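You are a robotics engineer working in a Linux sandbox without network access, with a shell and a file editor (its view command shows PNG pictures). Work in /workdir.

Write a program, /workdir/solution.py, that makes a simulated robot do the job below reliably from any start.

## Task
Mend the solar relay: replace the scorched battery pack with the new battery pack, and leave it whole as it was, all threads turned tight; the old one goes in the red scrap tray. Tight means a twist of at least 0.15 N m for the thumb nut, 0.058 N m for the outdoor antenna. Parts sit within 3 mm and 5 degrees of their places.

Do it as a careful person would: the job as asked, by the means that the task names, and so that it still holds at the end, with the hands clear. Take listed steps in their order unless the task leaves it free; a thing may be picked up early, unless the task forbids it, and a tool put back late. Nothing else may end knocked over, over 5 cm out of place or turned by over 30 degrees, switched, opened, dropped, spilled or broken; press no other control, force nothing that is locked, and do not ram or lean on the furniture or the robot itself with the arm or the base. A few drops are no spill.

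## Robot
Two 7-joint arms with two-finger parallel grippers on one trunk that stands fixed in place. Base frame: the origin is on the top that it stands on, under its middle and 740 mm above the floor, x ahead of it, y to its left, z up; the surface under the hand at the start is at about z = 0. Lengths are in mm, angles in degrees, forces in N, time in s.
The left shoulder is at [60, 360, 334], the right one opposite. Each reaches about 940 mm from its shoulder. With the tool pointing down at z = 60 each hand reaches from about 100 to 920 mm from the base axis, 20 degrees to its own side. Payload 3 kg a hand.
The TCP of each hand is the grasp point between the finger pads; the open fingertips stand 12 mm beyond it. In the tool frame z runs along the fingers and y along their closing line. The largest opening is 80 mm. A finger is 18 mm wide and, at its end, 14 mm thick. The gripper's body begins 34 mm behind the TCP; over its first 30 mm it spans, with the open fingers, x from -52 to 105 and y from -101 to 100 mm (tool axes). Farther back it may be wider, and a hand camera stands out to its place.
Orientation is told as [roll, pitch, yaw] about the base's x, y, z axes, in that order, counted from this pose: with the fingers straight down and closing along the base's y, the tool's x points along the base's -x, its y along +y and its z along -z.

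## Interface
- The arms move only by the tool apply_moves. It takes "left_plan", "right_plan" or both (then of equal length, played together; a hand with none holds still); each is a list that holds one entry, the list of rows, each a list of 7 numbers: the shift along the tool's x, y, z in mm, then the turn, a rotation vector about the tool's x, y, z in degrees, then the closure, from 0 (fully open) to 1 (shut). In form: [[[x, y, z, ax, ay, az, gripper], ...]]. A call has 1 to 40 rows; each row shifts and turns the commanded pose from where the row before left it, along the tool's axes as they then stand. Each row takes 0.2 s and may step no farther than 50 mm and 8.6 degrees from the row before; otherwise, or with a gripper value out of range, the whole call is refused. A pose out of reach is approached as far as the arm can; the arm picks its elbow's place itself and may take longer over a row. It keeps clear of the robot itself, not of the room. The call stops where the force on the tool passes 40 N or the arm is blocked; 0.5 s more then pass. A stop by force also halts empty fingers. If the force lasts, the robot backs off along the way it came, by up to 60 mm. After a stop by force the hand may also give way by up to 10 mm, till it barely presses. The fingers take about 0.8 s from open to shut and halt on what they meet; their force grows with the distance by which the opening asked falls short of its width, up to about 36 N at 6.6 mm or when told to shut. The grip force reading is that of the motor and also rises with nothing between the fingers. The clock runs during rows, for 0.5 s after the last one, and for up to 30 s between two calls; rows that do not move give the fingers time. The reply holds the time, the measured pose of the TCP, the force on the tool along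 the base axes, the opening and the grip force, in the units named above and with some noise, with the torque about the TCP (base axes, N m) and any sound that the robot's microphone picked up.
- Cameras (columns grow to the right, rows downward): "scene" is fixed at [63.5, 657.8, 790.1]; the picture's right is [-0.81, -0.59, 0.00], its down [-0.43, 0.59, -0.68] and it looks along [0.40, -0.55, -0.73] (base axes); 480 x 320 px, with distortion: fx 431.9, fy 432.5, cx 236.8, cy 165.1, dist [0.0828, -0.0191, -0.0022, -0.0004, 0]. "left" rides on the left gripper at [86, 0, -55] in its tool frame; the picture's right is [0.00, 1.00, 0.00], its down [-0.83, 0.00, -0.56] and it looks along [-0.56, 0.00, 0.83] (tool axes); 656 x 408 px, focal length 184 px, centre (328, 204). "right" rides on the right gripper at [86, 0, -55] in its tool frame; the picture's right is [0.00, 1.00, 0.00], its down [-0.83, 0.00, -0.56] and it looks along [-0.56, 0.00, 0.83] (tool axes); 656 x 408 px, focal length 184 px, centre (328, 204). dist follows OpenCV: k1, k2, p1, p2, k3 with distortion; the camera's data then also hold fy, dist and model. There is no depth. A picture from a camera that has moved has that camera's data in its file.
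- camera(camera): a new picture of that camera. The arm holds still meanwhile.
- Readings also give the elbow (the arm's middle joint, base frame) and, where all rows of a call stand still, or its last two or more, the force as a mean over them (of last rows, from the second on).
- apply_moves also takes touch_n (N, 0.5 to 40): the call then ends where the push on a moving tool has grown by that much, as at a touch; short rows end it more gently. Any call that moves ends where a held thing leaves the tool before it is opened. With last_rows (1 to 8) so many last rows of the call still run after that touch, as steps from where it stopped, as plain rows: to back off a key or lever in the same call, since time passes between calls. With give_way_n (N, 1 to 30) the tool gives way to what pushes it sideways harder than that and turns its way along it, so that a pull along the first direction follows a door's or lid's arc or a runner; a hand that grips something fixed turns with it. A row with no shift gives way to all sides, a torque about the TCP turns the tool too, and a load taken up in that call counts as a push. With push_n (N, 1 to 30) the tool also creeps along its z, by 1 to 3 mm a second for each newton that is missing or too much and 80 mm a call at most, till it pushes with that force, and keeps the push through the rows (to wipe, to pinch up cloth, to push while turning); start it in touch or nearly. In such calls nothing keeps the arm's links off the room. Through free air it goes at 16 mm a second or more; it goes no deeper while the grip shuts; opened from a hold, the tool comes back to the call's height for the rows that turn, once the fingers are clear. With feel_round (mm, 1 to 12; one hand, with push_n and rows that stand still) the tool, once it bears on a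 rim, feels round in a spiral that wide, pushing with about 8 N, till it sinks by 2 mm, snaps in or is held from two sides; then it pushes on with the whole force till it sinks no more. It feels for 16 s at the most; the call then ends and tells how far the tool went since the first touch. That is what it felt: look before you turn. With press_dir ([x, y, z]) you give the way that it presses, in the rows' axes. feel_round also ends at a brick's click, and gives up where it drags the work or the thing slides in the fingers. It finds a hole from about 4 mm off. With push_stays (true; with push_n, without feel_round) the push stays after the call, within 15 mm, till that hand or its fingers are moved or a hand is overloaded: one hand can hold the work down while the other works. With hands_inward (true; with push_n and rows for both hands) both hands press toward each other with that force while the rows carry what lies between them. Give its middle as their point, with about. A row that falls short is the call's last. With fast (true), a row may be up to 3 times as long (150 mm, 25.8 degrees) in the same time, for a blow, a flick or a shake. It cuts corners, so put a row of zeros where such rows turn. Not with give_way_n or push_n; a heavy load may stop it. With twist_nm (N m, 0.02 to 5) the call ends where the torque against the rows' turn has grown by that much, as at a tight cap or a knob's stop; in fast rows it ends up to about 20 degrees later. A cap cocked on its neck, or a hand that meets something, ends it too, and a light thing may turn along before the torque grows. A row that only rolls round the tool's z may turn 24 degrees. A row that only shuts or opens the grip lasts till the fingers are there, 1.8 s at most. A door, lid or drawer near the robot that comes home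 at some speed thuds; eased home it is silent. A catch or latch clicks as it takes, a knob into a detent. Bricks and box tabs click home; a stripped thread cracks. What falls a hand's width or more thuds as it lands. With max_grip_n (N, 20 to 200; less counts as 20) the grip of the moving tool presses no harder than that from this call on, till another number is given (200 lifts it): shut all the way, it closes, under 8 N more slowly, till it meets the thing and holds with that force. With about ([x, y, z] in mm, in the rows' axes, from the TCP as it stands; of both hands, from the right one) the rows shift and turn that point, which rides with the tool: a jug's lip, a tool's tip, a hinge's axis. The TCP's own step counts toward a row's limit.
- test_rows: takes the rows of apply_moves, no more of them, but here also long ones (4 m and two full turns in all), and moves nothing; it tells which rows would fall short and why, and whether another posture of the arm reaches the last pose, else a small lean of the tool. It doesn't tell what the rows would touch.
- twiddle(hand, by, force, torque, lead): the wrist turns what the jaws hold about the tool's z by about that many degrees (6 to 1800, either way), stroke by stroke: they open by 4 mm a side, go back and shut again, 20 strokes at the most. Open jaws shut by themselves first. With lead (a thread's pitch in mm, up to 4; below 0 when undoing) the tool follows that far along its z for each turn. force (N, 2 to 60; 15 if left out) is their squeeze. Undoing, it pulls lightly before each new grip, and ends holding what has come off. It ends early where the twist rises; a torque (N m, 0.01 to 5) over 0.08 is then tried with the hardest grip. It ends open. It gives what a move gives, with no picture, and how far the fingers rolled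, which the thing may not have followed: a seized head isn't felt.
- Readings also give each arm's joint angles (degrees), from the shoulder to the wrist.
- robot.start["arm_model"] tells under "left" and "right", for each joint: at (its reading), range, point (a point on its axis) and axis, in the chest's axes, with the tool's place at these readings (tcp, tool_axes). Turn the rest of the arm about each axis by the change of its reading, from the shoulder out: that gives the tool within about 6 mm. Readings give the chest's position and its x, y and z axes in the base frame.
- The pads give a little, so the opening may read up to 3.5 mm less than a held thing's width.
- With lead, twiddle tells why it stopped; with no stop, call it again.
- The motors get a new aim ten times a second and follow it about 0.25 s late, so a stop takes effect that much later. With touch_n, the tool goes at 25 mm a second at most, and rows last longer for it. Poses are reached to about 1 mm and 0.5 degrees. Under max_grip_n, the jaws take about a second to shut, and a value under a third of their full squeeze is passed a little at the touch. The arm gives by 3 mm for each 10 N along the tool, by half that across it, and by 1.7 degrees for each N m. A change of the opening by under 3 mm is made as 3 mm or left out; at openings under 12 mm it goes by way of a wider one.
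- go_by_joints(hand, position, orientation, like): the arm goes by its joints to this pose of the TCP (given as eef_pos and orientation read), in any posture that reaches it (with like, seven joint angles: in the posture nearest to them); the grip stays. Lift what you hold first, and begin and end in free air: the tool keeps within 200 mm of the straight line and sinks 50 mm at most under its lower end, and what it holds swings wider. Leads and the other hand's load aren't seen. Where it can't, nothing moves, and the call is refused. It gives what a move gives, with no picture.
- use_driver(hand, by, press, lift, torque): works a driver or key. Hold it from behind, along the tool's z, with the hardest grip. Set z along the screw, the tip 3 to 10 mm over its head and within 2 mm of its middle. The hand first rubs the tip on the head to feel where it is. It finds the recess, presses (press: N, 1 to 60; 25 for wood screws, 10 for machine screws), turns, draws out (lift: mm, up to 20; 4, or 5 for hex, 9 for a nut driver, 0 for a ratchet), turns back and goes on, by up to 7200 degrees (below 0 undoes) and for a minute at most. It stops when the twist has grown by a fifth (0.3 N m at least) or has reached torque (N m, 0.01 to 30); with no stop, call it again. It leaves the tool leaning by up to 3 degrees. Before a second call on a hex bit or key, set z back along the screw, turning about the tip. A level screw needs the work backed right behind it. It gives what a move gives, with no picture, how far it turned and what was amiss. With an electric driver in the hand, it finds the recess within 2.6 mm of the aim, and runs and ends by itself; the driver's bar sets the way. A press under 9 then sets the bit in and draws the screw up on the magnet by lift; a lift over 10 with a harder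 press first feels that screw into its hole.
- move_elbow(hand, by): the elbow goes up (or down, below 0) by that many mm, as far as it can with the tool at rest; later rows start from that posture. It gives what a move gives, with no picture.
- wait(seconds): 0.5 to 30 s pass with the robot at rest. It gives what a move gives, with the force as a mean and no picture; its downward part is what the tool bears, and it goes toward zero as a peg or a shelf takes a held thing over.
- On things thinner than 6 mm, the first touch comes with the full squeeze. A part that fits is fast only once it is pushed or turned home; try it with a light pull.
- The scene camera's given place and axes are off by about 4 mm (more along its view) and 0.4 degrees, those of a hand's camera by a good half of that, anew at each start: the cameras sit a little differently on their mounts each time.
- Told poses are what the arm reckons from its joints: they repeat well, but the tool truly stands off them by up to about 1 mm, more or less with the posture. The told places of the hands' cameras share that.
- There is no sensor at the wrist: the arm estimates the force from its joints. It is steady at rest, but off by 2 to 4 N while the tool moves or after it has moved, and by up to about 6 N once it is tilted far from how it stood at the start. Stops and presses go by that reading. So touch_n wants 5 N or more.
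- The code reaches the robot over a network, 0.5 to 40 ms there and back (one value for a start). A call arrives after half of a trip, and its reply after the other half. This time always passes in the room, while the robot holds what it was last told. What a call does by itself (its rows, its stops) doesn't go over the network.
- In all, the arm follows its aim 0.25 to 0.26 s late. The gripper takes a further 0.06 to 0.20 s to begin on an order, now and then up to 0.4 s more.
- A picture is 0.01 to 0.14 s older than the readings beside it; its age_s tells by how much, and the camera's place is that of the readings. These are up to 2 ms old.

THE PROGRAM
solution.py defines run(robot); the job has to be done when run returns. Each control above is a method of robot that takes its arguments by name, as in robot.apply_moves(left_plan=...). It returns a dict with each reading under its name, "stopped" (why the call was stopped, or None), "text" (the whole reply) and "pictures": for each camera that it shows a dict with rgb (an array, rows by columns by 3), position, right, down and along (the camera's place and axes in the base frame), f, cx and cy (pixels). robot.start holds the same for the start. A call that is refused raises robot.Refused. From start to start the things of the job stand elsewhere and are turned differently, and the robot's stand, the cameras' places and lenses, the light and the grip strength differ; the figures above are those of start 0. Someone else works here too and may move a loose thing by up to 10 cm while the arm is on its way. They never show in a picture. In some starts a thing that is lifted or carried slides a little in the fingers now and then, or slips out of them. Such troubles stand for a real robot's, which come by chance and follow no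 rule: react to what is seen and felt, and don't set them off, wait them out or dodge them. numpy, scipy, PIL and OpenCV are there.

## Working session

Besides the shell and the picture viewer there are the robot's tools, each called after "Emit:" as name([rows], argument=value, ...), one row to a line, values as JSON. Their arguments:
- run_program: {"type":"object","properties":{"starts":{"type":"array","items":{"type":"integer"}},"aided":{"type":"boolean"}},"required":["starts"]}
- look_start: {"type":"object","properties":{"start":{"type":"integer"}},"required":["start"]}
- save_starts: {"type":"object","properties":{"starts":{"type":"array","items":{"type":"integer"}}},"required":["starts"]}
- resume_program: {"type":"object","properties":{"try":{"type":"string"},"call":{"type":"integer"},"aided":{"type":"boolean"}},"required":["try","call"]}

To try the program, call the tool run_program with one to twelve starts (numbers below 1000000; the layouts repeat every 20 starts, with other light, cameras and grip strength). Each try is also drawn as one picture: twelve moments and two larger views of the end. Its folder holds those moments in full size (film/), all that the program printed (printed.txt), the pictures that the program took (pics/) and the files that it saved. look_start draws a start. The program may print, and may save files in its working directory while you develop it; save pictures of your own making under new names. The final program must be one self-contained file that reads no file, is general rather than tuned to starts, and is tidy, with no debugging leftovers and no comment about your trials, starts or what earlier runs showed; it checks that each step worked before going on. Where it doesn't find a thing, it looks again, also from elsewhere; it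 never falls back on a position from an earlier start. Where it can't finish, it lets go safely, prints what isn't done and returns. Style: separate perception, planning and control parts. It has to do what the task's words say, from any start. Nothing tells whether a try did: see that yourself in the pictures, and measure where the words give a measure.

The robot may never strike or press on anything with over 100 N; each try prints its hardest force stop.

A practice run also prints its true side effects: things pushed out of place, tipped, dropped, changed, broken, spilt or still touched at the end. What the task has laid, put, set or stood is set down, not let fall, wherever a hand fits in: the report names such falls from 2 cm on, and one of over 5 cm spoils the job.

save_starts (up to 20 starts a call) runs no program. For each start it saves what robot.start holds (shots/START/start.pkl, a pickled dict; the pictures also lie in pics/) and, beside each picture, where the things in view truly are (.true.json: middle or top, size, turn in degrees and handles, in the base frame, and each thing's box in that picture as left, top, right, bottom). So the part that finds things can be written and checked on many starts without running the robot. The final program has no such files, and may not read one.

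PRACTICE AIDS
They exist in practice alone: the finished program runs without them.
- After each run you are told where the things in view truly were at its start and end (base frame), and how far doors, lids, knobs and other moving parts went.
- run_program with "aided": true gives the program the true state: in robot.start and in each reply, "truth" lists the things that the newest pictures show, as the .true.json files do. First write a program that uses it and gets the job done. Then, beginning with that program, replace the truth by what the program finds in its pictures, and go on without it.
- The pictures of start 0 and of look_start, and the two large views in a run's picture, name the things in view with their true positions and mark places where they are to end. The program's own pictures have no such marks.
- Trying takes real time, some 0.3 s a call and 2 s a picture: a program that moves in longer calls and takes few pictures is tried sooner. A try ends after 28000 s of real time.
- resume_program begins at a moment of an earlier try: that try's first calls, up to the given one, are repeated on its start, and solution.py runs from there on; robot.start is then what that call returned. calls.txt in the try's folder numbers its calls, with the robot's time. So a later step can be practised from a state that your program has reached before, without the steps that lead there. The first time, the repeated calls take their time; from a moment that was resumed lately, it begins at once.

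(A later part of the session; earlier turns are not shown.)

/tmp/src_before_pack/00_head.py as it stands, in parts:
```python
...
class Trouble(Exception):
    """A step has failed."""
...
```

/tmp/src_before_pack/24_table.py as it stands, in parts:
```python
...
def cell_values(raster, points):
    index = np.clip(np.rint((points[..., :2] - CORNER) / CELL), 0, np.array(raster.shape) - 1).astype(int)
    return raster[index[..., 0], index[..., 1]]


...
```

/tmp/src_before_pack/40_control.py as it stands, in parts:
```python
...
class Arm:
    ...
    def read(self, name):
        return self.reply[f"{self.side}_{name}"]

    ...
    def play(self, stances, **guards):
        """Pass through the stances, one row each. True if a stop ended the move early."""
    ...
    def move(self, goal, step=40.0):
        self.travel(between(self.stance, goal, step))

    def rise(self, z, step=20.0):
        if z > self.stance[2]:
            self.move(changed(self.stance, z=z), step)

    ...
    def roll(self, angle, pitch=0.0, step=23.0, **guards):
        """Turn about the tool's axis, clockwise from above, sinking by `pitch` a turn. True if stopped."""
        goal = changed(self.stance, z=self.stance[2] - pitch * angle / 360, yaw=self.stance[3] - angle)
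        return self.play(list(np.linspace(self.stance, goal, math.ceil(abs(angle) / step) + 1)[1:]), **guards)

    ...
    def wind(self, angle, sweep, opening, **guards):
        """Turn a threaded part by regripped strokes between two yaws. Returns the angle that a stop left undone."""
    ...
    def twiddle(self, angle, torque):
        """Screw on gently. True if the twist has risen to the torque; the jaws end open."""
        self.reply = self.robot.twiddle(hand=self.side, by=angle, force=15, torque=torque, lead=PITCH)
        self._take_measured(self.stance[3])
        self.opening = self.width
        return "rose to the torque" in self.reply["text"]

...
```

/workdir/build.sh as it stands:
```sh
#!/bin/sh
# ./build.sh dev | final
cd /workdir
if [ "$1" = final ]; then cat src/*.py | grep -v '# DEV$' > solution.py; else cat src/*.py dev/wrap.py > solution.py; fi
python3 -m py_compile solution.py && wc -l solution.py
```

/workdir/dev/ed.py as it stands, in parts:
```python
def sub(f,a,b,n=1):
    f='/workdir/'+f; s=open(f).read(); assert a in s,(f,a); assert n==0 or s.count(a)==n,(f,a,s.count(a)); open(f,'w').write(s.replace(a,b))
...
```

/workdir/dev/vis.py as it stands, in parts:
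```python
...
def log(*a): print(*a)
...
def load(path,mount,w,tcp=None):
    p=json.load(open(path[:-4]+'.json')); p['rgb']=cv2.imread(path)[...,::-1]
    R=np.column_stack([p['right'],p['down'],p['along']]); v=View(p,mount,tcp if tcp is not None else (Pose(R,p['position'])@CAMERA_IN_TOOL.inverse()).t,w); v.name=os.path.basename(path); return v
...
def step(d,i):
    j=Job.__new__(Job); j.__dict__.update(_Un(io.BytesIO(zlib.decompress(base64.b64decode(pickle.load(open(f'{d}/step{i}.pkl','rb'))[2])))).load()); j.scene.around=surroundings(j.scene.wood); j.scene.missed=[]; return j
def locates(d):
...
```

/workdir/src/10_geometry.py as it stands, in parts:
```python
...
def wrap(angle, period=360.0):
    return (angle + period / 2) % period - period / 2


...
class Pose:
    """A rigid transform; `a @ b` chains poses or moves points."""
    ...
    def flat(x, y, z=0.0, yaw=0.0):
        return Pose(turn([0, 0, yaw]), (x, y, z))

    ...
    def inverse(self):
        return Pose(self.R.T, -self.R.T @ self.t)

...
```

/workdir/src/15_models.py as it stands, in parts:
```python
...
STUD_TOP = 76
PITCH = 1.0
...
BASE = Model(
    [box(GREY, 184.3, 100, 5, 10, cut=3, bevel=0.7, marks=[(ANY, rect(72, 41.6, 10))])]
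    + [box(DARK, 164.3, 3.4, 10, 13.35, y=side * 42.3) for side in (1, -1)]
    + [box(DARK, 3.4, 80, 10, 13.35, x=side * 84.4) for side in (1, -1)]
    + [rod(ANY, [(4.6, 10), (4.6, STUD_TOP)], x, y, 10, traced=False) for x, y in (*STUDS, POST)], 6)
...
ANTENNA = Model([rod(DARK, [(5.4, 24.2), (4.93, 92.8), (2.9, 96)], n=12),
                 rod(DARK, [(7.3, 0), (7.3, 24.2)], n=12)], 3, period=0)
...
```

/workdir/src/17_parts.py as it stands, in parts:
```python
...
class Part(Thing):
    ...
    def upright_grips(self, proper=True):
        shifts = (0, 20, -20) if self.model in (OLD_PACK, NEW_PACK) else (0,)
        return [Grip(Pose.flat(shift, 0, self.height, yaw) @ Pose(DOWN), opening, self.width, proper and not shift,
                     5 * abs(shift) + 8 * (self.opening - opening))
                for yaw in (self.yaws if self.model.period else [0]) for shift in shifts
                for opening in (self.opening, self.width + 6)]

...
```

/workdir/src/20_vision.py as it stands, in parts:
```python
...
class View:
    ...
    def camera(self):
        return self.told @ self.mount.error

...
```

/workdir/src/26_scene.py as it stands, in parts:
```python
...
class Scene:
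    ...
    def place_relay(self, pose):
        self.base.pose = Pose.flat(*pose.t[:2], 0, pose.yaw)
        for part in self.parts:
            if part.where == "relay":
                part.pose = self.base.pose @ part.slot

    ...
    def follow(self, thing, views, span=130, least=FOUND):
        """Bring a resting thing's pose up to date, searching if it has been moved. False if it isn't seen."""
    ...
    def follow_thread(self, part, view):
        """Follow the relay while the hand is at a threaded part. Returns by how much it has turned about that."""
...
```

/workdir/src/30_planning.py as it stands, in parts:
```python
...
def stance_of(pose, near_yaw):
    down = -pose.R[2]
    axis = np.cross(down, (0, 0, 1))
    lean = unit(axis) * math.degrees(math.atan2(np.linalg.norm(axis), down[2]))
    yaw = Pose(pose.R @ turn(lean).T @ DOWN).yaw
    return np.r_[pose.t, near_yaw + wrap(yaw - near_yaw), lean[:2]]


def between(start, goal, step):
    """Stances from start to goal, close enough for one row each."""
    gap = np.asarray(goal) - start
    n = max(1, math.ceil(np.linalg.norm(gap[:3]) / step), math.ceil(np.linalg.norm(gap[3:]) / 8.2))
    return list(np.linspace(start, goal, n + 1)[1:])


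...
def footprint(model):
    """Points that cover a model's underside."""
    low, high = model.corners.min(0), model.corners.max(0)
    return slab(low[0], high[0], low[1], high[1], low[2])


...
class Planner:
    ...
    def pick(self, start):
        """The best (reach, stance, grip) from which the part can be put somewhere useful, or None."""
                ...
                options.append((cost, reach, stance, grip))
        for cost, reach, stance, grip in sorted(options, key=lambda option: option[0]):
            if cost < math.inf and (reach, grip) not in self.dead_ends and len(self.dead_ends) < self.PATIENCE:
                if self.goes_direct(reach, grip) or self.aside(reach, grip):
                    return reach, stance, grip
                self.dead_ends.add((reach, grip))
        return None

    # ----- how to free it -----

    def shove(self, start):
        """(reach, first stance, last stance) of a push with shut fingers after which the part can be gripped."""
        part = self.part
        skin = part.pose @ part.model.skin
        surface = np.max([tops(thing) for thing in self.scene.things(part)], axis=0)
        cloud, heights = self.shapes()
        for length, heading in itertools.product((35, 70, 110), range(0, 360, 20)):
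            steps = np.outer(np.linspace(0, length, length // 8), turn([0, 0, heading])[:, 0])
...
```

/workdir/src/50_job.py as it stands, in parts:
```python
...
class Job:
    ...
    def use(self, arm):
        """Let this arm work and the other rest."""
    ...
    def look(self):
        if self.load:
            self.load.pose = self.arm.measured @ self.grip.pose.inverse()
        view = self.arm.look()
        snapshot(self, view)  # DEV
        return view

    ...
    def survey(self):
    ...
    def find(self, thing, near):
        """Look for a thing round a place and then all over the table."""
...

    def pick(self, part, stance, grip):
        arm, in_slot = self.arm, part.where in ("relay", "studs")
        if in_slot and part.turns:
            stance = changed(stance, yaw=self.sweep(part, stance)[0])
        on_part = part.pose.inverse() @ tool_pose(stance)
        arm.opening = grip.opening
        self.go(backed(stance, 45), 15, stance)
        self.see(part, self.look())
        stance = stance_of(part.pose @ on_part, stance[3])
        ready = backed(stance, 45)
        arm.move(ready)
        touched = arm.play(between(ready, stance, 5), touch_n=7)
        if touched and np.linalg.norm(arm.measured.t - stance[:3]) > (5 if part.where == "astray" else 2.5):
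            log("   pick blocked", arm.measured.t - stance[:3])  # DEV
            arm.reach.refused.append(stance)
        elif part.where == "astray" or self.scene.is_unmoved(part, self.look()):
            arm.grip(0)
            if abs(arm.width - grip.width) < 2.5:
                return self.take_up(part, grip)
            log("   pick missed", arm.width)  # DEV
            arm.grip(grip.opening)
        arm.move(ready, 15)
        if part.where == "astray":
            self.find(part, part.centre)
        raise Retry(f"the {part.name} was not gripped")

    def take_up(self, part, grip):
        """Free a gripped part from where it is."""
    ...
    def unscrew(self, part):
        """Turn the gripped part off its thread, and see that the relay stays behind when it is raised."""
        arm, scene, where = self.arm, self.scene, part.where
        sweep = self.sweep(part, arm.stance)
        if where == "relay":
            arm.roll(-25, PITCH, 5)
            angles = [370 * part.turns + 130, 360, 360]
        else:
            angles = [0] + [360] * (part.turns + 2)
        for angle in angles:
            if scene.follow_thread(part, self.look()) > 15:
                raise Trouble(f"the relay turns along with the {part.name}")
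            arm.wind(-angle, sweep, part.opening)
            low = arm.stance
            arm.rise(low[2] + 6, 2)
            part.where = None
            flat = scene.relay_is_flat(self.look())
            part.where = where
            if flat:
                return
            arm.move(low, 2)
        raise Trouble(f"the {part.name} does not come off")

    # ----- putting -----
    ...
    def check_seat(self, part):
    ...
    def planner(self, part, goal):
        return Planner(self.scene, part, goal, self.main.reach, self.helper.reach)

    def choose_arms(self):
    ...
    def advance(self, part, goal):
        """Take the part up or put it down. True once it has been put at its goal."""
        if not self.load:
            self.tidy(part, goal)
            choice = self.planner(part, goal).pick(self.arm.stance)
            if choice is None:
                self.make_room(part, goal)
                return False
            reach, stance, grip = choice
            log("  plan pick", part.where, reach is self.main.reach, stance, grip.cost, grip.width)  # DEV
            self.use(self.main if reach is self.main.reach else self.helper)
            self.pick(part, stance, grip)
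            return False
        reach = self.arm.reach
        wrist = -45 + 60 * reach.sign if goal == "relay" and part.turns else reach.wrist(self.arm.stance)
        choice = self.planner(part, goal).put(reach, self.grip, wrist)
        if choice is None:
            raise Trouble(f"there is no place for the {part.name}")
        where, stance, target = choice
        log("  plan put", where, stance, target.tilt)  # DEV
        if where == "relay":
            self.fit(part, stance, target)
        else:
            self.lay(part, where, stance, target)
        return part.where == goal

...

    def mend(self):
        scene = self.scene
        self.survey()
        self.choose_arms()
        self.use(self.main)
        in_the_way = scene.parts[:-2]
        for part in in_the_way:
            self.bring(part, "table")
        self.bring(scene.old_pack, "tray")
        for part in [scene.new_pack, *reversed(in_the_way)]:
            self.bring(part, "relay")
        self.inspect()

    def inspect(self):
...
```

```bash
cd /workdir; cat > dev/drift.py <<'E'
"""Believed relay pose over a run: print where it changes."""
exec(open('/workdir/dev/vis.py').read())
for d in sys.argv[1:]:
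    P=pickle.load(open(d+'/pics.pkl','rb')); last=None; out=[]
    import re
    st={}; s=0
    for l in open(d+'/log.txt'):
        if l.startswith('====='): s=int(l.split()[1])
        m=re.match(r'#(\d+) pic (\d+)',l)
        if m: st[int(m[2])]=(s,int(m[1]))
    for i,p in enumerate(P):
        if 'base' not in p or i<8: continue
        b=Pose(*p['base'])
        if last is None: first=last=b
        if abs(wrap(b.yaw-last.yaw))>2.5 or np.linalg.norm(b.t-last.t)>4:
            out.append(f'S{st[i-1][0]}#{st[i-1][1]}:{wrap(b.yaw-last.yaw):+.0f}/{np.linalg.norm(b.t-last.t):.0f}'); last=b
    print(d[5:],f'total {wrap(b.yaw-first.yaw):+.0f}/{np.linalg.norm(b.t-first.t):.0f}',*out)
E
python3 dev/drift.py runs/063_* runs/062_start438 runs/05[35]_start* runs/051_start* | cut -c1-200
```

```text
063_start5101 total +3/5 S4#170:+4/1 S17#487:-0/4
063_start5102 total +1/2 S3#116:+3/2
063_start5103 total +2/2 S18#558:+3/2
063_start5104 total +2/1
063_start5106 total +3/5 S11#305:+2/4
063_start5108 total +1/4
063_start5112 total +0/1 S4#170:+3/1 S18#548:-3/1
063_start5113 total +2/3 S16#430:+3/3
063_start5115 total +0/3 S16#487:+3/2 S17#512:-3/2
063_start5117 total -1/4 S18#500:-1/4
063_start5118 total +28/15 S4#168:+3/0 S16#408:+26/14
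063_start5119 total -0/3
062_start438 total +49/33 S3#123:+3/1 S3#171:+46/34
053_start3100 total +1/3 S16#404:+1/4
053_start3101 total +1/5 S17#424:+2/4
053_start3102 total +3/5 S4#170:+3/1 S18#551:+1/4
053_start3103 total +1/1
053_start3104 total +2/1
053_start3105 total -0/6 S16#487:+1/5
053_start3106 total +1/1 S4#169:+3/1
053_start3107 total -2/4 S16#439:-3/5
053_start3108 total +1/4
053_start3109 total -11/4 S16#467:-6/4 S17#538:-5/4
053_start3110 total -3/6 S16#429:+1/4 S17#478:-3/1
053_start3111 total +1/3
055_start3112 total +6/3 S3#116:+3/1 S16#413:+3/1
055_start3113 total +3/4 S17#440:+3/2
055_start3114 total -4/5 S17#524:-4/4
055_start3115 total +2/2 S16#391:+3/1
055_start3116 total -5/2 S17#494:-4/1
055_start3117 total +4/1 S17#438:+3/1
055_start3118 total +2/1 S4#170:+3/1
055_start3119 total +0/4
055_start4106 total +2/0
055_start4107 total +0/4 S17#450:+1/4
055_start4108 total +0/4 S15#699:+0/4
055_start4109 total -2/6 S16#488:+0/5
051_start2110 total -1/4 S18#613:-1/4
051_start2111 total +2/2
051_start2112 total +5/6 S3#115:+3/0 S16#412:+3/6
051_start2113 total -2/3 S16#431:+3/2 S17#499:-4/2
051_start2114 total -3/5 S17#458:-1/5
051_start2115 total +0/1
051_start2116 total -4/4 S17#478:-3/2
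051_start2117 total -0/6 S16#447:+2/4 S18#562:-3/2
051_start2118 total +3/2 S15#358:+3/0
051_start2119 total -1/3
051_start2127 total -3/8 S16#432:-1/5
051_start2128 total +0/1
```

```bash
cd /workdir; grep -A4 "^#406 " runs/063_start5118/log.txt | cut -c1-900; grep -n "^ *406\b" runs/063_start5118/calls.txt | cut -c1-400; grep -v gap runs/062_start438/log.txt | awk '/^===== 3/{f=1} /^===== 4/{exit} f' | cut -c1-210 | sed -n '8,80p' | awk 'NR<6 || NR>22'; grep -h " tw [lr] " runs/0[4-6]*_start*/log.txt | grep -v "rose to the torque" | cut -c1-330 | head -20
```

```text
#406 tw r 670.4 286.6 153.0 97.7 | -0.6 0.0 111.8 F -0.9 -1.5 2.6 T -0.01 w 80.2 J 13 -38 by=700 force=15 torqu=0.18 lead=1.0 stopped: the force on the tool changed by as much as was asked; the commanded pose is now the measured one fingers rolled: 180.0 strokes: 2
#407 ap r 671.6 286.7 151.9 97.7 | -0.5 0.0 111.8 F -0.36 -1.42 1.38 T 0.04 w 31.9 J 13 -38
#408 pic 79
   thread thumb nut q 0.85 e 0.9 n 100 moved [-2.9, 6.5, -0.0] 2.2 tilt 0.0
#409 ap r 674.0 283.7 158.2 81.6 | 0.0 0.0 111.7 F -0.3 -1.4 3.1 T 0.12 w 31.9 J 13 -37
406:406 670.4 s twiddle
#118 ap r 203.7 286.6 152.7 126.8 | 0.2 -0.2 -29.4 F 1.1 -0.1 0.7 T 0.01 w 31.9 J -2 95
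#119 ap r 206.0 286.8 152.2 81.6 | 0.2 -0.2 -29.5 F 0.9 1.4 -1.9 T 0.05 w 31.9 J -2 95 touch=7
#120 pic 21
   follow cover q 0.78 e 0.83 n 100 moved [-0.2, -0.3, 0.0] 0.0 tilt 0.0 ERR [0.8, -0.4, 0.5] -0.5 tilt 0
#121 ap r 207.1 287.1 152.2 81.3 | -0.2 -0.1 -29.1 F 1.2 0.22 -1.23 T 0.04 w 24.0 J -2 94
#138 ap r 242.9 286.9 152.1 84.5 | -0.1 0.0 -31.1 F 1.4 0.0 -1.2 T -0.08 w 32.3 J 0 97
#139 ap r 243.8 286.9 151.9 84.5 | 0.0 0.0 -30.8 F 1.18 -0.57 -0.73 T -0.18 w 24.0 J 0 97
#140 ap r 246.9 286.7 151.3 85.1 | 0.2 0.0 -106.7 F -1.6 -4.0 0.6 T 0.0 w 24.0 J 50 -156
#141 ap r 248.3 286.6 151.4 85.1 | 0.2 0.0 -106.5 F -0.19 0.5 -0.55 T -0.01 w 31.9 J 50 -156
#142 ap r 251.5 287.1 152.3 85.0 | -0.1 -0.1 -31.1 F 0.5 0.6 -1.3 T 0.02 w 31.9 J 1 98
#143 ap r 252.4 287.0 152.1 85.2 | -0.1 -0.2 -31.1 F 0.39 0.82 -0.3 T -0.21 w 24.4 J 0 98
#144 ap r 255.6 286.6 151.9 86.0 | 0.1 -0.1 -106.6 F 0.2 1.4 -0.7 T -0.08 w 24.4 J 51 -155
#145 ap r 257.0 286.6 151.9 86.0 | 0.0 -0.1 -106.7 F -0.6 1.2 -0.79 T -0.1 w 32.3 J 51 -155
#146 ap r 260.2 286.8 152.4 86.1 | -0.2 0.1 -31.1 F 0.2 1.0 -1.0 T -0.29 w 32.3 J 2 98
#147 ap r 261.3 286.7 152.3 86.2 | -0.1 0.1 -31.0 F -0.03 0.09 -0.53 T -0.32 w 24.0 J 2 98
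#148 ap r 264.5 286.5 152.0 87.0 | 0.1 0.0 -106.8 F 1.4 1.6 -0.6 T -0.12 w 24.0 J 51 -155
#149 ap r 265.9 286.4 151.9 86.9 | 0.1 0.0 -106.8 F 1.39 1.58 -0.74 T -0.11 w 31.9 J 51 -155
#150 ap r 269.1 286.3 152.1 86.6 | 0.0 0.2 -31.3 F 1.3 0.7 -0.7 T -0.1 w 31.9 J 2 98
#151 ap r 270.8 286.9 152.3 86.5 | -0.1 0.1 -30.7 F 0.09 1.2 -0.64 T -0.06 w 24.4 J 2 98
#152 ap r 274.6 286.7 151.9 87.0 | 0.0 0.2 -106.8 F 0.9 -0.7 -1.0 T -0.03 w 24.0 J 51 -155
#153 ap r 276.1 286.5 152.0 87.8 | 0.0 0.2 -106.8 F 0.26 0.31 -1.03 T 0.02 w 31.9 J 51 -156
#154 ap r 279.2 286.8 152.5 87.8 | -0.1 -0.1 -31.5 F 2.0 -0.2 -1.5 T 0.07 w 31.9 J 1 98
#155 ap r 280.1 286.6 152.4 87.7 | 0.0 -0.1 -31.0 F 1.07 -0.87 -0.89 T 0.04 w 24.4 J 1 98
#156 ap r 281.6 286.6 152.4 87.6 | 0.1 0.0 73.4 F 0.0 0.6 -0.9 T -0.31 w 24.2 J 21 5
#157 ap r 282.9 286.8 152.8 94.1 | 0.0 0.0 73.7 F -0.1 1.6 -1.1 T -0.21 w 24.2 J 21 5
#158 pic 23
   flat cover q 0.01 e 0.02 n 100 moved [1.8, 1.0, 1.6] -2.2 tilt 0.8 ERR [-29.7, 15.8, 2.1] -47.5 tilt 0
#159 ap r 284.4 286.5 152.2 87.8 | 0.0 0.0 73.6 F -0.2 0.6 -0.8 T 0.03 w 24.2 J 21 5
#160 pic 24
   thread thumb nut q 0.06 e 0.13 n 100 moved [0.5, 4.1, -0.0] 1.5 tilt 0.0 ERR [1.1, 6.7, -6.0] - tilt 0
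LOST thumb nut the relay is not where it was
#161 ap r 285.6 286.6 152.2 87.9 | 0.0 0.0 73.6 F 0.32 0.33 -0.1 T 0.05 w 32.3 J 21 5
#162 ap r 286.9 286.7 152.6 148.3 | 0.0 0.0 73.7 F -0.2 -0.4 -0.3 T -0.13 w 32.3 J 25 1
#163 test 
#164 ap r 289.9 287.4 151.8 210.2 | 0.0 -0.1 -9.0 F 0.1 0.1 -1.6 T -0.01 w 32.3 J 14 78
#165 pic 25
#166 test 
#167 ap r 293.8 287.6 151.9 209.7 | 0.0 0.0 111.2 F -0.8 -0.1 -0.9 T -0.1 w 32.3 J 27 -40
#168 pic 26
#169 test 
#170 ap r 297.6 287.9 151.6 209.7 | 0.2 0.1 -129.1 F -1.1 0.3 -1.6 T -0.06 w 32.3 J 39 -156
#171 pic 27
  weak relay 0.02
   follow cover q 0.89 e 0.95 n 150 moved [30.8, -15.0, 0.0] -0.5 tilt 0.0 ERR [-0.3, 0.1, 0.5] 0.2 tilt 0
   follow antenna q 0.81 e 1.0 n 125 moved [0.2, 0.3, -0.0] -7.6 tilt 0.0 ERR [-0.2, 0.2, -0.0] - tilt 0
   follow thumb nut q 0.66 e 0.77 n 100 moved [3.2, 0.8, -0.0] 4.8 tilt 0.0 ERR [-0.3, -0.1, 0.0] - tilt 0
   follow new pack q 0.83 e 0.98 n 150 moved [0.1, -0.8, -0.0] -0.2 tilt 0.0 ERR [0.4, -0.1, -0.0] -0.5 tilt 0
  cands 0.88@[286, 150, 81]t1 0.88@[286, 150, 81]t1 0.79@[285, 150, 81]t2 0.78@[286, 150, 81]t7
   locate thumb nut q 0.88 e 0.96 n 150 moved [-1.0, -2.4, 5.7] 2.6 tilt 0.8 ERR [-0.4, 0.3, -0.3] - tilt 0
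  settled studs [285.7, 150.2, 72.7] 0.82
#172 test 
#173 ap r 303.0 283.9 152.4 171.1 | 0.2 0.1 -128.7 F 0.2 2.0 -0.2 T -0.06 w 32.3 J 37 -153
#174 pic 28
#175 test 
#176 ap r 306.8 284.2 151.7 170.7 | 0.1 -0.1 111.2 F -0.2 0.5 -0.9 T -0.05 w 32.3 J 19 -40
#177 pic 29
#539 tw l 858.7 450.8 -55.1 83.1 | -0.2 0.8 -137.4 F -1.12 -0.04 -0.74 T 0.08 w 12.1 J 29 -71 by=700 force=15 torqu=0.18 lead=1.0 fingers rolled: 595.0 strokes: 6 stopped: it turns too hard, or the strokes slip, at about 0.15 N m
#544 tw l 908.0 444.8 -44.6 83.7 | -0.3 -0.2 109.8 F -1.48 0.03 0.7 T -0.08 w 32.2 J 63 -164 by=700 force=15 torqu=0.18 lead=1.0 fingers rolled: 253.0 strokes: 7 stopped: it turns too hard, or the strokes slip, at about 0.11 N m
#549 tw l 915.7 450.1 -55.6 81.7 | -0.2 0.1 -91.6 F 0.17 -0.81 0.58 T -0.04 w 0.9 J 41 -19 by=700 force=15 torqu=0.18 lead=1.0 fingers rolled: 0.0 strokes: 0 stopped: the jaws are shut, and hold nothing
#554 tw l 921.6 450.1 -55.4 81.5 | 0.3 -0.1 -92.1 F 0.02 -0.66 1.4 T -0.05 w 0.0 J 41 -19 by=700 force=15 torqu=0.18 lead=1.0 fingers rolled: 0.0 strokes: 0 stopped: the jaws are shut, and hold nothing
#559 tw l 927.4 450.4 -56.3 81.7 | -0.1 0.2 -91.7 F 0.29 -0.68 0.59 T -0.05 w 0.0 J 41 -19 by=700 force=15 torqu=0.18 lead=1.0 fingers rolled: 0.0 strokes: 0 stopped: the jaws are shut, and hold nothing
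#564 tw l 933.5 450.6 -56.1 81.6 | 0.1 -0.3 -91.7 F -0.46 0.09 0.12 T -0.14 w 0.0 J 41 -19 by=700 force=15 torqu=0.18 lead=1.0 fingers rolled: 0.0 strokes: 0 stopped: the jaws are shut, and hold nothing
#569 tw l 939.4 450.4 -56.2 81.3 | -0.1 0.1 -91.7 F 0.22 -0.66 0.11 T -0.09 w 0.0 J 41 -19 by=700 force=15 torqu=0.18 lead=1.0 fingers rolled: 0.0 strokes: 0 stopped: the jaws are shut, and hold nothing
#406 tw r 670.4 286.6 153.0 97.7 | -0.6 0.0 111.8 F -0.9 -1.5 2.6 T -0.01 w 80.2 J 13 -38 by=700 force=15 torqu=0.18 lead=1.0 stopped: the force on the tool changed by as much as was asked; the commanded pose is now the measured one fingers rolled: 180.0 strokes: 2
```

```bash
cd /workdir; cat > solution.py <<'E'
def run(robot):
    robot.camera(camera="right")
    for k in range(4):
        r = robot.twiddle(hand="right", by=700 if k == 0 else 100, force=15, torque=0.18, lead=1.0)
        print(r["text"][:900])
        robot.camera(camera="right")
        break
E
```

```text
(no output)
```

Emit:
resume_program(try="063_start5118", call=405)

```text
start 5118: the program ran to its end; ended at 669 s after 3 calls; force stops 0; side effects: none; picture: runs/064_start5118/film.png
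truly, at the start (base frame, mm): relay base middle [256.0, 120.0, 38.0], turned -137.0 degrees; solar cover middle [256.0, 120.0, 47.0], turned -137.0 degrees; new battery pack middle [419.0, 260.0, 10.0], turned -118.0 degrees; thumb nut middle [288.0, 150.0, 75.0], turned -137.0 degrees; thumb nut middle [224.0, 90.0, 75.0], turned -137.0 degrees; outdoor antenna middle [325.0, 149.0, 115.0], turned -137.0 degrees; red scrap tray top [291.0, -341.0, 4.0], turned -60.0 degrees; leaflet middle [553.0, -23.0, 133.0], turned -102.0 degrees
truly, at the end (base frame, mm): relay base middle [257.0, 120.0, 38.0], turned -134.0 degrees; solar cover middle [257.0, 121.0, 47.0], turned -134.0 degrees; new battery pack middle [257.0, 120.0, 20.0], turned -134.0 degrees; thumb nut middle [288.0, 152.0, 75.0], turned 163.0 degrees; thumb nut middle [365.0, 53.0, 8.0], turned 132.0 degrees; outdoor antenna middle [299.0, 340.0, 48.0], turned 58.0 degrees; leaflet middle [553.0, -23.0, 133.0], turned -102.0 degrees
clock: 669.1
left_eef_pos: [280.0, 669.9, 379.8]
left_orientation: [0.1, -0.3, 49.9]
left_contact_force: [-0.5, 2.3, -1.4]
left_mean force: [-0.48, 2.34, -1.38]
left_wrist_torque: [-0.27, -0.05, 0.01]
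left_grip_width: 80.2
left_gripper_force: 0.1
left_joint angles: [-30.7, -34.2, -20.5, 142.5, -12.2, 70.2, 6.2]
left_elbow: [-53.0, 327.0, 639.1]
right_eef_pos: [287.4, 152.3, 81.8]
right_orientation: [0.0, -0.1, 117.6]
right_contact_force: [0.3, -2.5, 3.4]
right_mean force: [0.23, -2.49, 3.36]
right_wrist_torque: [0.36, -0.08, 0.02]
right_grip_width: 38.0
right_gripper_force: 0.1
right_joint angles: [54.2, 26.3, 11.2, 124.6, -9.9, 29.8, -44.7]
right_elbow: [171.1, -178.0, 581.1]
chest position: [0.1, 0.1, 334.1]
chest axes: [[1.0, 0.0, 0.0], [0.0, 1.0, 0.0], [0.0, 0.0, 1.0]]
fingers rolled: 209.0
strokes: 4
stopped: the twist at the wrist rose to the torque asked for
```

```bash
cd /workdir; cat dev/wrap.py | sed -n 1,125p; cat dev/resume.py
```

```text
# ---- development only ----
import pickle as _pk, time as _tm
_LOG = open('log.txt', 'w')
def log(*a):
    print(*[np.round(x, 1).tolist() if isinstance(x, np.ndarray) else round(float(x), 2) if isinstance(x, (float, np.floating)) else x for x in a], file=_LOG); _LOG.flush()
_NAMES = {'relay': 'relay base', 'cover': 'solar cover', 'tray': 'red scrap tray', 'new pack': 'new batt', 'old pack': 'scorched', 'board': 'board', 'sleeve': 'sleeve', 'clamp': 'clamp', 'thumb nut': 'thumb nut', 'antenna': 'antenna'}
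_HALF = {'relay': 38, 'cover': 37.5, 'tray': 12, 'new pack': 10, 'old pack': 10, 'board': 6, 'sleeve': 7, 'clamp': 7.5, 'thumb nut': 8, 'antenna': 48}
def report(tag, name, fit, thing):
    c = fit.pose @ (0, 0, _HALF[name]); out = []
    ts = [t for t in PROXY.truth or [] if _NAMES[name] in t['name'] and 'centre' in t]
    if ts:
        t = min(ts, key=lambda t: np.linalg.norm(c - t['centre']))
        out = ['ERR', c - t['centre'], round(wrap(fit.pose.yaw - t['yaw'], thing.model.period), 1) if thing.model.period else '-', 'tilt', t['tilt']]
    log('  ', tag, name, 'q', fit.quality, 'e', fit.edges, 'n', fit.count, 'moved', fit.pose.t - thing.pose.t, round(fit.move.yaw, 1), 'tilt', round(fit.pose.tilt, 1), *out)
def snapshot(job, view):
    s = job.scene
    PROXY.pics[-1].update(mount=(view.mount.error.R, view.mount.error.t), base=(s.base.pose.R, s.base.pose.t), tray=(s.tray.pose.R, s.tray.pose.t), leaflet=s.leaflet and (s.leaflet.pose.R, s.leaflet.pose.t), parts=[(p.where, p.pose.R, p.pose.t) for p in s.parts])
    _pk.dump(PROXY.pics, open('pics.pkl', 'wb'))
class _Proxy:
    def __init__(s, r):
        s.r = r; s.start = r.start; s.Refused = r.Refused; s.n = 0; s.last = r.start; s.truth = r.start.get('truth', []); s.pics = []
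    def __getattr__(s, name):
        f = getattr(s.r, name)
        def call(**k):
            try: rep = f(**k); s.n += 1
            except s.Refused as e: log('REFUSED', name, str(e)[:300]); raise
            if 'truth' in rep: s.truth = rep['truth']
            if name == 'camera':
                h = k['camera']; p = rep['pictures'][h]
                s.pics.append(dict(n=s.n, side=h, position=list(p['position']), truth=rep.get('truth'), pos=s.last.get(h+'_eef_pos'), ori=s.last.get(h+'_orientation'), w=s.last.get(h+'_grip_width')))
                log(f'#{s.n} pic {len(s.pics) - 1}')
            elif name == 'test_rows':
                log(f'#{s.n} test', '' if 'fall short' not in rep['text'] else rep['text'][:400])
            else:
                s.last = rep
                h = k.get('hand') or ('left' if 'left_plan' in k else 'right' if 'right_plan' in k else getattr(s, 'h', 'right')); s.h = h
                ex = [x[:200].replace("the force on the tool changed by as much as was asked; the commanded pose now lies on the row's line, as far along as the tool got", 'TOUCH') for x in rep['text'].split('\n') if not x.startswith(('clock', 'left_', 'right_', 'chest', 'left joints', 'right joints'))]
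                log(f'#{s.n}', name[:2], h[0], rep['clock'], *rep[h+'_eef_pos'], '|', *rep[h+'_orientation'], 'F', *rep.get(h+'_mean force', rep[h+'_contact_force']), 'T', rep[h+'_wrist_torque'][2], 'w', rep[h+'_grip_width'], 'J', round(rep[h+'_joint angles'][2]), round(rep[h+'_joint angles'][6]), *[f'{a[:5]}={b}' for a, b in k.items() if 'plan' not in a and a != 'hand'], *ex)
            return rep
        return call
import io as _io, base64 as _b64, zlib as _zl
LAST = 99
RESUME = None
class _Pk(_pk.Pickler):
    def persistent_id(s, o):
        if isinstance(o, _Proxy): return 'PROXY'
        if isinstance(o, Model):
            return next((k for k, v in globals().items() if v is o), None)
        if isinstance(o, type) and globals().get(o.__name__) is o: return o.__name__
class _Un(_pk.Unpickler):
    def persistent_load(s, k): return globals()[k]
_bring, _step = Job.bring, [0]
def _brought(job, part, goal, *a):
    if a: log('== make room', part.name); return _bring(job, part, goal, *a)
    _step[0] += 1
    if RESUME and _step[0] < RESUME[0]: return
    if _step[0] > LAST: raise Trouble('enough')
    f = _io.BytesIO()
    for a in job.arms: a.reply = {k: v for k, v in a.reply.items() if k not in ('pictures', 'arm_model', 'truth')}
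    for p in job.scene.parts: p.__dict__.pop('leaning_grips', None)
    _Pk(f).dump(job.__dict__)
    _pk.dump((_step[0], PROXY.n, _b64.b64encode(_zl.compress(f.getvalue()))), open(f'step{_step[0]}.pkl', 'wb'))
    log('=====', _step[0], part.name, goal, 'call', PROXY.n, 't', round(PROXY.last['clock']))
    _bring(job, part, goal)
Job.bring = _brought
_run = run
def run(robot):
    global PROXY
    PROXY = _Proxy(robot)
    if RESUME:
        PROXY.n = RESUME[1]
        def init(job, robot):
            _init(job, PROXY_DUMMY()); job.__dict__.update(_Un(_io.BytesIO(_zl.decompress(_b64.b64decode(RESUME[2])))).load())
            fresh = relay_parts(); job.scene.around = surroundings(job.scene.wood); job.scene.__dict__.setdefault('missed', [])
            for a in job.arms:
                a.reach = Reach(a.side); a.robot = PROXY
                if len(RESUME) > 3:
                    a.reply = PROXY.r.apply_moves(**{a.side + '_plan': [[[0] * 6 + [0.6]]]}); a.opening = a.width
                    a._take_measured(a.reach.yaw_at(a.read('eef_pos'), a.read('joint angles')[6]))
            for p, q in zip(job.scene.parts, fresh): p.__dict__.update({k: v for k, v in q.__dict__.items() if k not in ('pose', 'where') and True})
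        _init = Job.__init__
        class PROXY_DUMMY:
            start = {f'{h}_{k}': v for h in ('left', 'right') for k, v in dict(eef_pos=[500, 0, 300], orientation=[0, 0, 0], grip_width=80, **{'joint angles': [0] * 7}).items()}
            Refused = robot.Refused
        Job.__init__ = init; Job.survey = Job.choose_arms = lambda job: None
    try:
        _run(PROXY)
    except Exception:
        import traceback; log(traceback.format_exc()); raise
import sys,pickle,subprocess
r=pickle.load(open(f'{sys.argv[1]}/step{sys.argv[2]}.pkl','rb'))
subprocess.run(['./build.sh','dev']); s=open('solution.py').read().replace('RESUME = None',f'RESUME = {r!r}'); open('solution.py','w').write(s); print('call',r[1])
```

```bash
cd /workdir; python3 - <<'E'
exec(open('/workdir/dev/ed.py').read())
sub('src/30_planning.py','''    # ----- how to free it -----
''','''    # ----- how to push it -----

    def slide(self, home):
        """(stance, grip) with which the fitted part can slide the whole relay to a pose; or None."""
        part, heights = self.part, self.round_relay
        if cell_values(heights, home @ footprint(BASE)).any():
            return None
        for grip in [grip for grip in part.upright_grips() if grip.opening < part.opening]:
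            first, last = [self.stance(self.main, pose @ grip.pose, heights, grip.opening)
                           for pose in (part.pose, home @ part.slot)]
            if first is not None and last is not None and abs(first[3] - last[3]) < 180:
                return first, grip
        return None
''')
sub('src/50_job.py','''    def pick(self, part, stance, grip):
        arm, in_slot''','''    def clasp(self, part, stance, grip):
        """Shut the jaws on a part, looking on the way that it is still there."""
        arm, in_slot''')
sub('src/50_job.py','''                return self.take_up(part, grip)
''','''                return
''')
sub('src/50_job.py','''            self.pick(part, stance, grip)
''','''            self.clasp(part, stance, grip)
            self.take_up(part, grip)
''')
sub('src/50_job.py','''    def mend(self):
        scene = self.scene
        self.survey()
        self.choose_arms()
        self.use(self.main)
        in_the_way = scene.parts[:-2]
''','''    def put_back(self, home):
        """If the closed relay has turned or crept far under the twists, slide it back by the cover's handle."""
        arm, scene, cover = self.arm, self.scene, self.scene.cover
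        drift = home.inverse() @ scene.base.pose
        choice = (abs(drift.yaw) > 20 or np.linalg.norm(drift.t) > 35) and self.planner(cover, "table").slide(home)
        log("  drift", drift.t, drift.yaw, choice and choice[0])  # DEV
        if choice:
            stance, grip = choice
            with contextlib.suppress(Retry, Blocked):
                self.clasp(cover, stance, grip)
                goal = stance_of(home @ cover.slot @ grip.pose, stance[3])
                arm.play(between(arm.stance, goal, 2), touch_n=12)
                scene.place_relay(arm.measured @ grip.pose.inverse() @ cover.slot.inverse())
                arm.grip(grip.opening)
            arm.rise(STUD_TOP + 35, 12)
            self.check_seat(cover)

    def mend(self):
        scene = self.scene
        self.survey()
        self.choose_arms()
        self.use(self.main)
        home, in_the_way = scene.base.pose, scene.parts[:-2]
''')
sub('src/50_job.py','''        for part in [scene.new_pack, *reversed(in_the_way)]:
''','''        for part in [scene.new_pack, *reversed(in_the_way)]:
            if part.model is ANTENNA:
                self.put_back(home)
''')
sub('dev/wrap.py',"job.scene.__dict__.setdefault('missed', [])","job.scene.__dict__.setdefault('missed', []); job.scene.cover = job.scene.parts[3]")
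sub('dev/vis.py',"j.scene.missed=[];","j.scene.missed=[]; j.scene.cover=j.scene.parts[3];")
E
python3 dev/resume.py runs/063_start5104 18; cat >> solution.py <<'E'
_pb = Job.put_back
Job.put_back = lambda job, home: _pb(job, home @ Pose.flat(25, 15, 0, 32))
E
```

```text
2425 solution.py
call 472
```

Emit:
resume_program(try="063_start5104", call=472)

```text
start 5104: the program ran to its end; ended at 894 s after 64 calls; force stops 0; side effects: none; picture: runs/065_start5104/film.png
truly, at the start (base frame, mm): relay base middle [176.0, 68.0, 38.0], turned -122.0 degrees; solar cover middle [176.0, 68.0, 47.0], turned -122.0 degrees; new battery pack middle [321.0, 172.0, 10.0], turned -113.0 degrees; thumb nut middle [200.0, 105.0, 75.0], turned -122.0 degrees; thumb nut middle [153.0, 31.0, 75.0], turned -122.0 degrees; outdoor antenna middle [235.0, 114.0, 115.0], turned -122.0 degrees; red scrap tray top [511.0, -96.0, 4.0], turned -84.0 degrees; leaflet middle [620.0, 232.0, 133.0], turned -90.0 degrees; red scrap tray middle [511.0, -96.0, 12.0], turned -84.0 degrees
truly, at the end (base frame, mm): new battery pack middle [178.0, 39.0, 20.0], turned -89.0 degrees; red scrap tray top [511.0, -96.0, 4.0], turned -84.0 degrees; brown postal box lid flap middle [303.0, -870.0, 2.0], turned to 0.0 degrees (shut 90.0, open 0.0)
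truly, parts that move: brown postal box lid flap turns from 90 (shut) to 0 (open) degrees: 0 at the start, 0 to 0 on the way, 0 at the end
The relay is mended.
```

```bash
cd /workdir; grep -v gap runs/065_start5104/log.txt | head -24 | cut -c1-170; grep "twist" runs/065_start5104/log.txt | tail -2 | cut -c1-100
```

```text
  drift [-29.1, 0.5, 0.0] -32.0 [176.8, 67.4, 81.0, 150.3, -0.0, 0.0]
#473 test 
#474 ap r 780.5 176.8 67.8 125.7 | -0.1 0.1 150.5 F 0.3 0.6 1.7 T -0.09 w 20.0 J 28 -71
#475 pic 0
   follow cover q 0.82 e 0.88 n 100 moved [0.0, 0.2, -0.0] 0.1 tilt 0.0
#476 ap r 781.6 176.7 67.8 125.7 | -0.1 0.1 150.4 F 0.1 0.7 1.6 T -0.08 w 20.0 J 28 -71
#477 ap r 784.0 177.0 68.2 81.2 | -0.1 0.1 150.5 F 0.1 2.2 1.1 T -0.1 w 20.0 J 23 -64 touch=7
#478 pic 1
   follow cover q 0.78 e 0.81 n 100 moved [-0.2, 0.3, -0.0] -0.0 tilt 0.0
#479 ap r 785.0 177.0 68.0 81.2 | -0.1 0.1 150.4 F 0.4 1.68 0.92 T -0.05 w 13.9 J 23 -64
#480 ap r 788.5 177.5 38.3 80.9 | -0.2 -0.3 -178.1 F -1.2 3.4 1.6 T -0.23 w 13.9 J 30 -95 touch=12
#481 ap r 789.5 177.6 38.2 80.9 | -0.2 -0.3 -177.6 F 0.38 1.65 1.54 T -0.08 w 19.8 J 30 -96
#482 ap r 790.8 177.6 38.2 110.8 | -0.2 -0.3 -177.7 F -0.3 -0.5 -0.6 T -0.15 w 19.8 J 37 -103
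#483 pic 2
   follow cover q 0.79 e 0.84 n 100 moved [0.4, -0.7, -0.0] -0.2 tilt 0.0
   seated cover q 0.9 e 0.95 n 100 moved [0.0, 0.1, -0.3] 0.0 tilt 0.1
===== 18 antenna relay call 483 t 791
  plan pick table True [395.5, 308.2, 71.0, 105.0, -0.0, 0.0] 0 9.6
#484 test 
#485 ap r 794.4 396.2 308.6 125.8 | 0.0 0.1 104.9 F -1.1 0.2 2.2 T -0.02 w 22.9 J 13 -36
#486 pic 3
   follow antenna q 0.96 e 1.0 n 100 moved [0.2, 0.2, 0.0] 0.3 tilt 0.0
#487 ap r 795.4 396.4 308.7 116.4 | 0.0 0.1 104.9 F -0.8 1.2 2.2 T 0.01 w 22.9 J 13 -36
#488 ap r 797.7 395.2 308.7 71.2 | 0.0 0.1 104.9 F -1.5 2.3 3.5 T 0.01 w 22.9 J 13 -35 touch=7
#519 tw r 867.1 201.6 109.1 138.0 | 0.0 -0.3 124.5 F 0.77 1.46 0.87 T -0.18 w 17.6 J 35 -43 by=700 f
   twist antenna 870.7 1 0.2
```

```bash
cd /workdir; python3 - <<'E'
exec(open('/workdir/dev/ed.py').read())
sub('src/50_job.py','''            with contextlib.suppress(Retry, Blocked):
                self.clasp''','''            with contextlib.suppress(Retry, Blocked, Lost):
                self.clasp''')
sub('src/50_job.py','''                arm.grip(grip.opening)
            arm.rise(STUD_TOP + 35, 12)
            self.check_seat(cover)
''','''            arm.grip(grip.opening)
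            arm.rise(STUD_TOP + 35, 12)
            if not scene.follow(scene.base, [self.look()]):
                self.find(scene.base, home.t)
''')
sub('src/50_job.py','''            arm.roll(-25, PITCH, 5)
            angles = [370 * part.turns + 130, 360, 360]
''','''            arm.roll(-25, PITCH, 5)
            if scene.follow_thread(part, self.look()) > 15:
                raise Trouble(f"the relay turns along with the {part.name}")
            angles = [370 * part.turns + 130, 360, 360]
''')
sub('src/50_job.py','''            if scene.follow_thread(part, self.look()) > 15:
                raise Trouble(f"the relay turns along with the {part.name}")
            arm.wind(-angle''','''            arm.wind(-angle''')
sub('src/50_job.py','''            arm.move(low, 2)
''','''            arm.move(low, 2)
            scene.follow_thread(part, self.look())
''')
E
cat src/00_head.py; sed -n '/def unscrew/,/does not come off/p' src/50_job.py; cat dev/x_drop.py; cat dev/drops.sh
```

```text
"""Mend the solar relay: open it, swap the battery pack and close it again.

The program has five parts:
  geometry    rigid poses and solid models of the things on the table
  perception  finds those models in the pictures of the hand cameras
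  planning    chooses arms, grips, carrying heights and places to lay parts
  control     turns goals into rows for one arm
  job         the steps of the repair, each checked before the next
Lengths are in mm, angles in degrees, forces in N.
"""
import contextlib
import functools
import itertools
import math

import cv2
import numpy as np
from scipy.spatial import ConvexHull
from scipy.spatial.transform import Rotation


class Trouble(Exception):
    """A step has failed."""


class Retry(Trouble):
    """Something is not as it was thought to be; the move has to be planned anew."""


class Blocked(Trouble):
    """The arm was stopped on a way that should have been free."""


class Lost(Trouble):
    """The part in work has got away from the hand."""


    def unscrew(self, part):
        """Turn the gripped part off its thread, and see that the relay stays behind when it is raised."""
        arm, scene, where = self.arm, self.scene, part.where
        sweep = self.sweep(part, arm.stance)
        if where == "relay":
            arm.roll(-25, PITCH, 5)
            if scene.follow_thread(part, self.look()) > 15:
                raise Trouble(f"the relay turns along with the {part.name}")
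            angles = [370 * part.turns + 130, 360, 360]
        else:
            angles = [0] + [360] * (part.turns + 2)
        for angle in angles:
            arm.wind(-angle, sweep, part.opening)
            low = arm.stance
            arm.rise(low[2] + 6, 2)
            part.where = None
            flat = scene.relay_is_flat(self.look())
            part.where = where
            if flat:
                return
            arm.move(low, 2)
            scene.follow_thread(part, self.look())
        raise Trouble(f"the {part.name} does not come off")

import random as _rd
DROP_P, DROP_STEPS, DROP_ROWS = 0.3, None, (3, 16)
_drop = dict(left=None, step=0, job=None, rng=None)
_take_up, _play = Job.take_up, Arm.play
def _taken(job, part, grip):
    _drop['job'] = job
    if _drop['rng'] is None: _drop['rng'] = _rd.Random(str(PROXY.start['right_eef_pos']) + str(PROXY.start['left_eef_pos']) + SALT)
    _drop['left'] = None
    if _drop['step'] != _step[0]:
        _drop['step'] = _step[0]
        if _drop["rng"].random() < DROP_P or _step[0] in (DROP_STEPS or ()):
            _drop['left'] = _drop['rng'].randint(*DROP_ROWS)
    _take_up(job, part, grip)
def _played(arm, stances, **g):
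    job = _drop['job']
    if job and job.load and _drop['left'] is not None and not g:
        k = _drop['left']
        if k < len(stances):
            _drop['left'] = None
            part = stances[:k + 3]
            rows, arm.commanded = arm._rows(part); arm.stance = np.array(part[-1], float)
            for r in rows[k:]: r[6] = max(0, 1 - (arm.width + 8) / 80)
            rows += [[0] * 6 + [rows[-1][6]]] * 3
            arm.reply = arm.robot.apply_moves(**{f'{arm.side}_plan': [rows]})
            log('DROP', job.load.name, 'from', part[k][:3])
            raise Lost()
        _drop['left'] -= len(stances)
    return _play(arm, stances, **g)
Job.take_up, Arm.play = _taken, _played
SALT = ''
#!/bin/sh
# steps with a drop, condensed
for d in "$@"; do echo "--- $d"; awk '/^=====/{s=$2;p=0} /^DROP|^LOST/{if(!p)printf "\nS%s ",s;p=1} p&&/^DROP/{printf "%s ",$0} p&&/^   locate/{sub(/.* q /,"q");sub(/ e .*\] -?[0-9.]+ tilt/," t");printf "{%s} ",$0} p&&/settled/{printf "%s ",$2} p&&/plan pick/{printf "pick(c%s) ",$(NF-1)} p&&/plan put/{printf "put(%s t%d) ",$3,$NF} p&&/^(RETRY|LOST|BLOCKED|NOT SEATED|== make)|pick (blocked|missed)/{printf "%s ",($1=="pick"?$2:$1)} /TROUBLE|Error/{printf "\n!! S%s %s",s,$0}END{print ""}' $d/log.txt | grep -v '^$' | cut -c1-${W:-420}; done
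```

```bash
cd /workdir; ./build.sh dev; cat dev/x_drop.py >> solution.py; echo "DROP_P=0.08; DROP_STEPS=(4,9,10,15); DROP_ROWS=(3,9)" >> solution.py; sed -i 's/^LAST = 99/LAST = 15/' solution.py
```

```text
2427 solution.py
```

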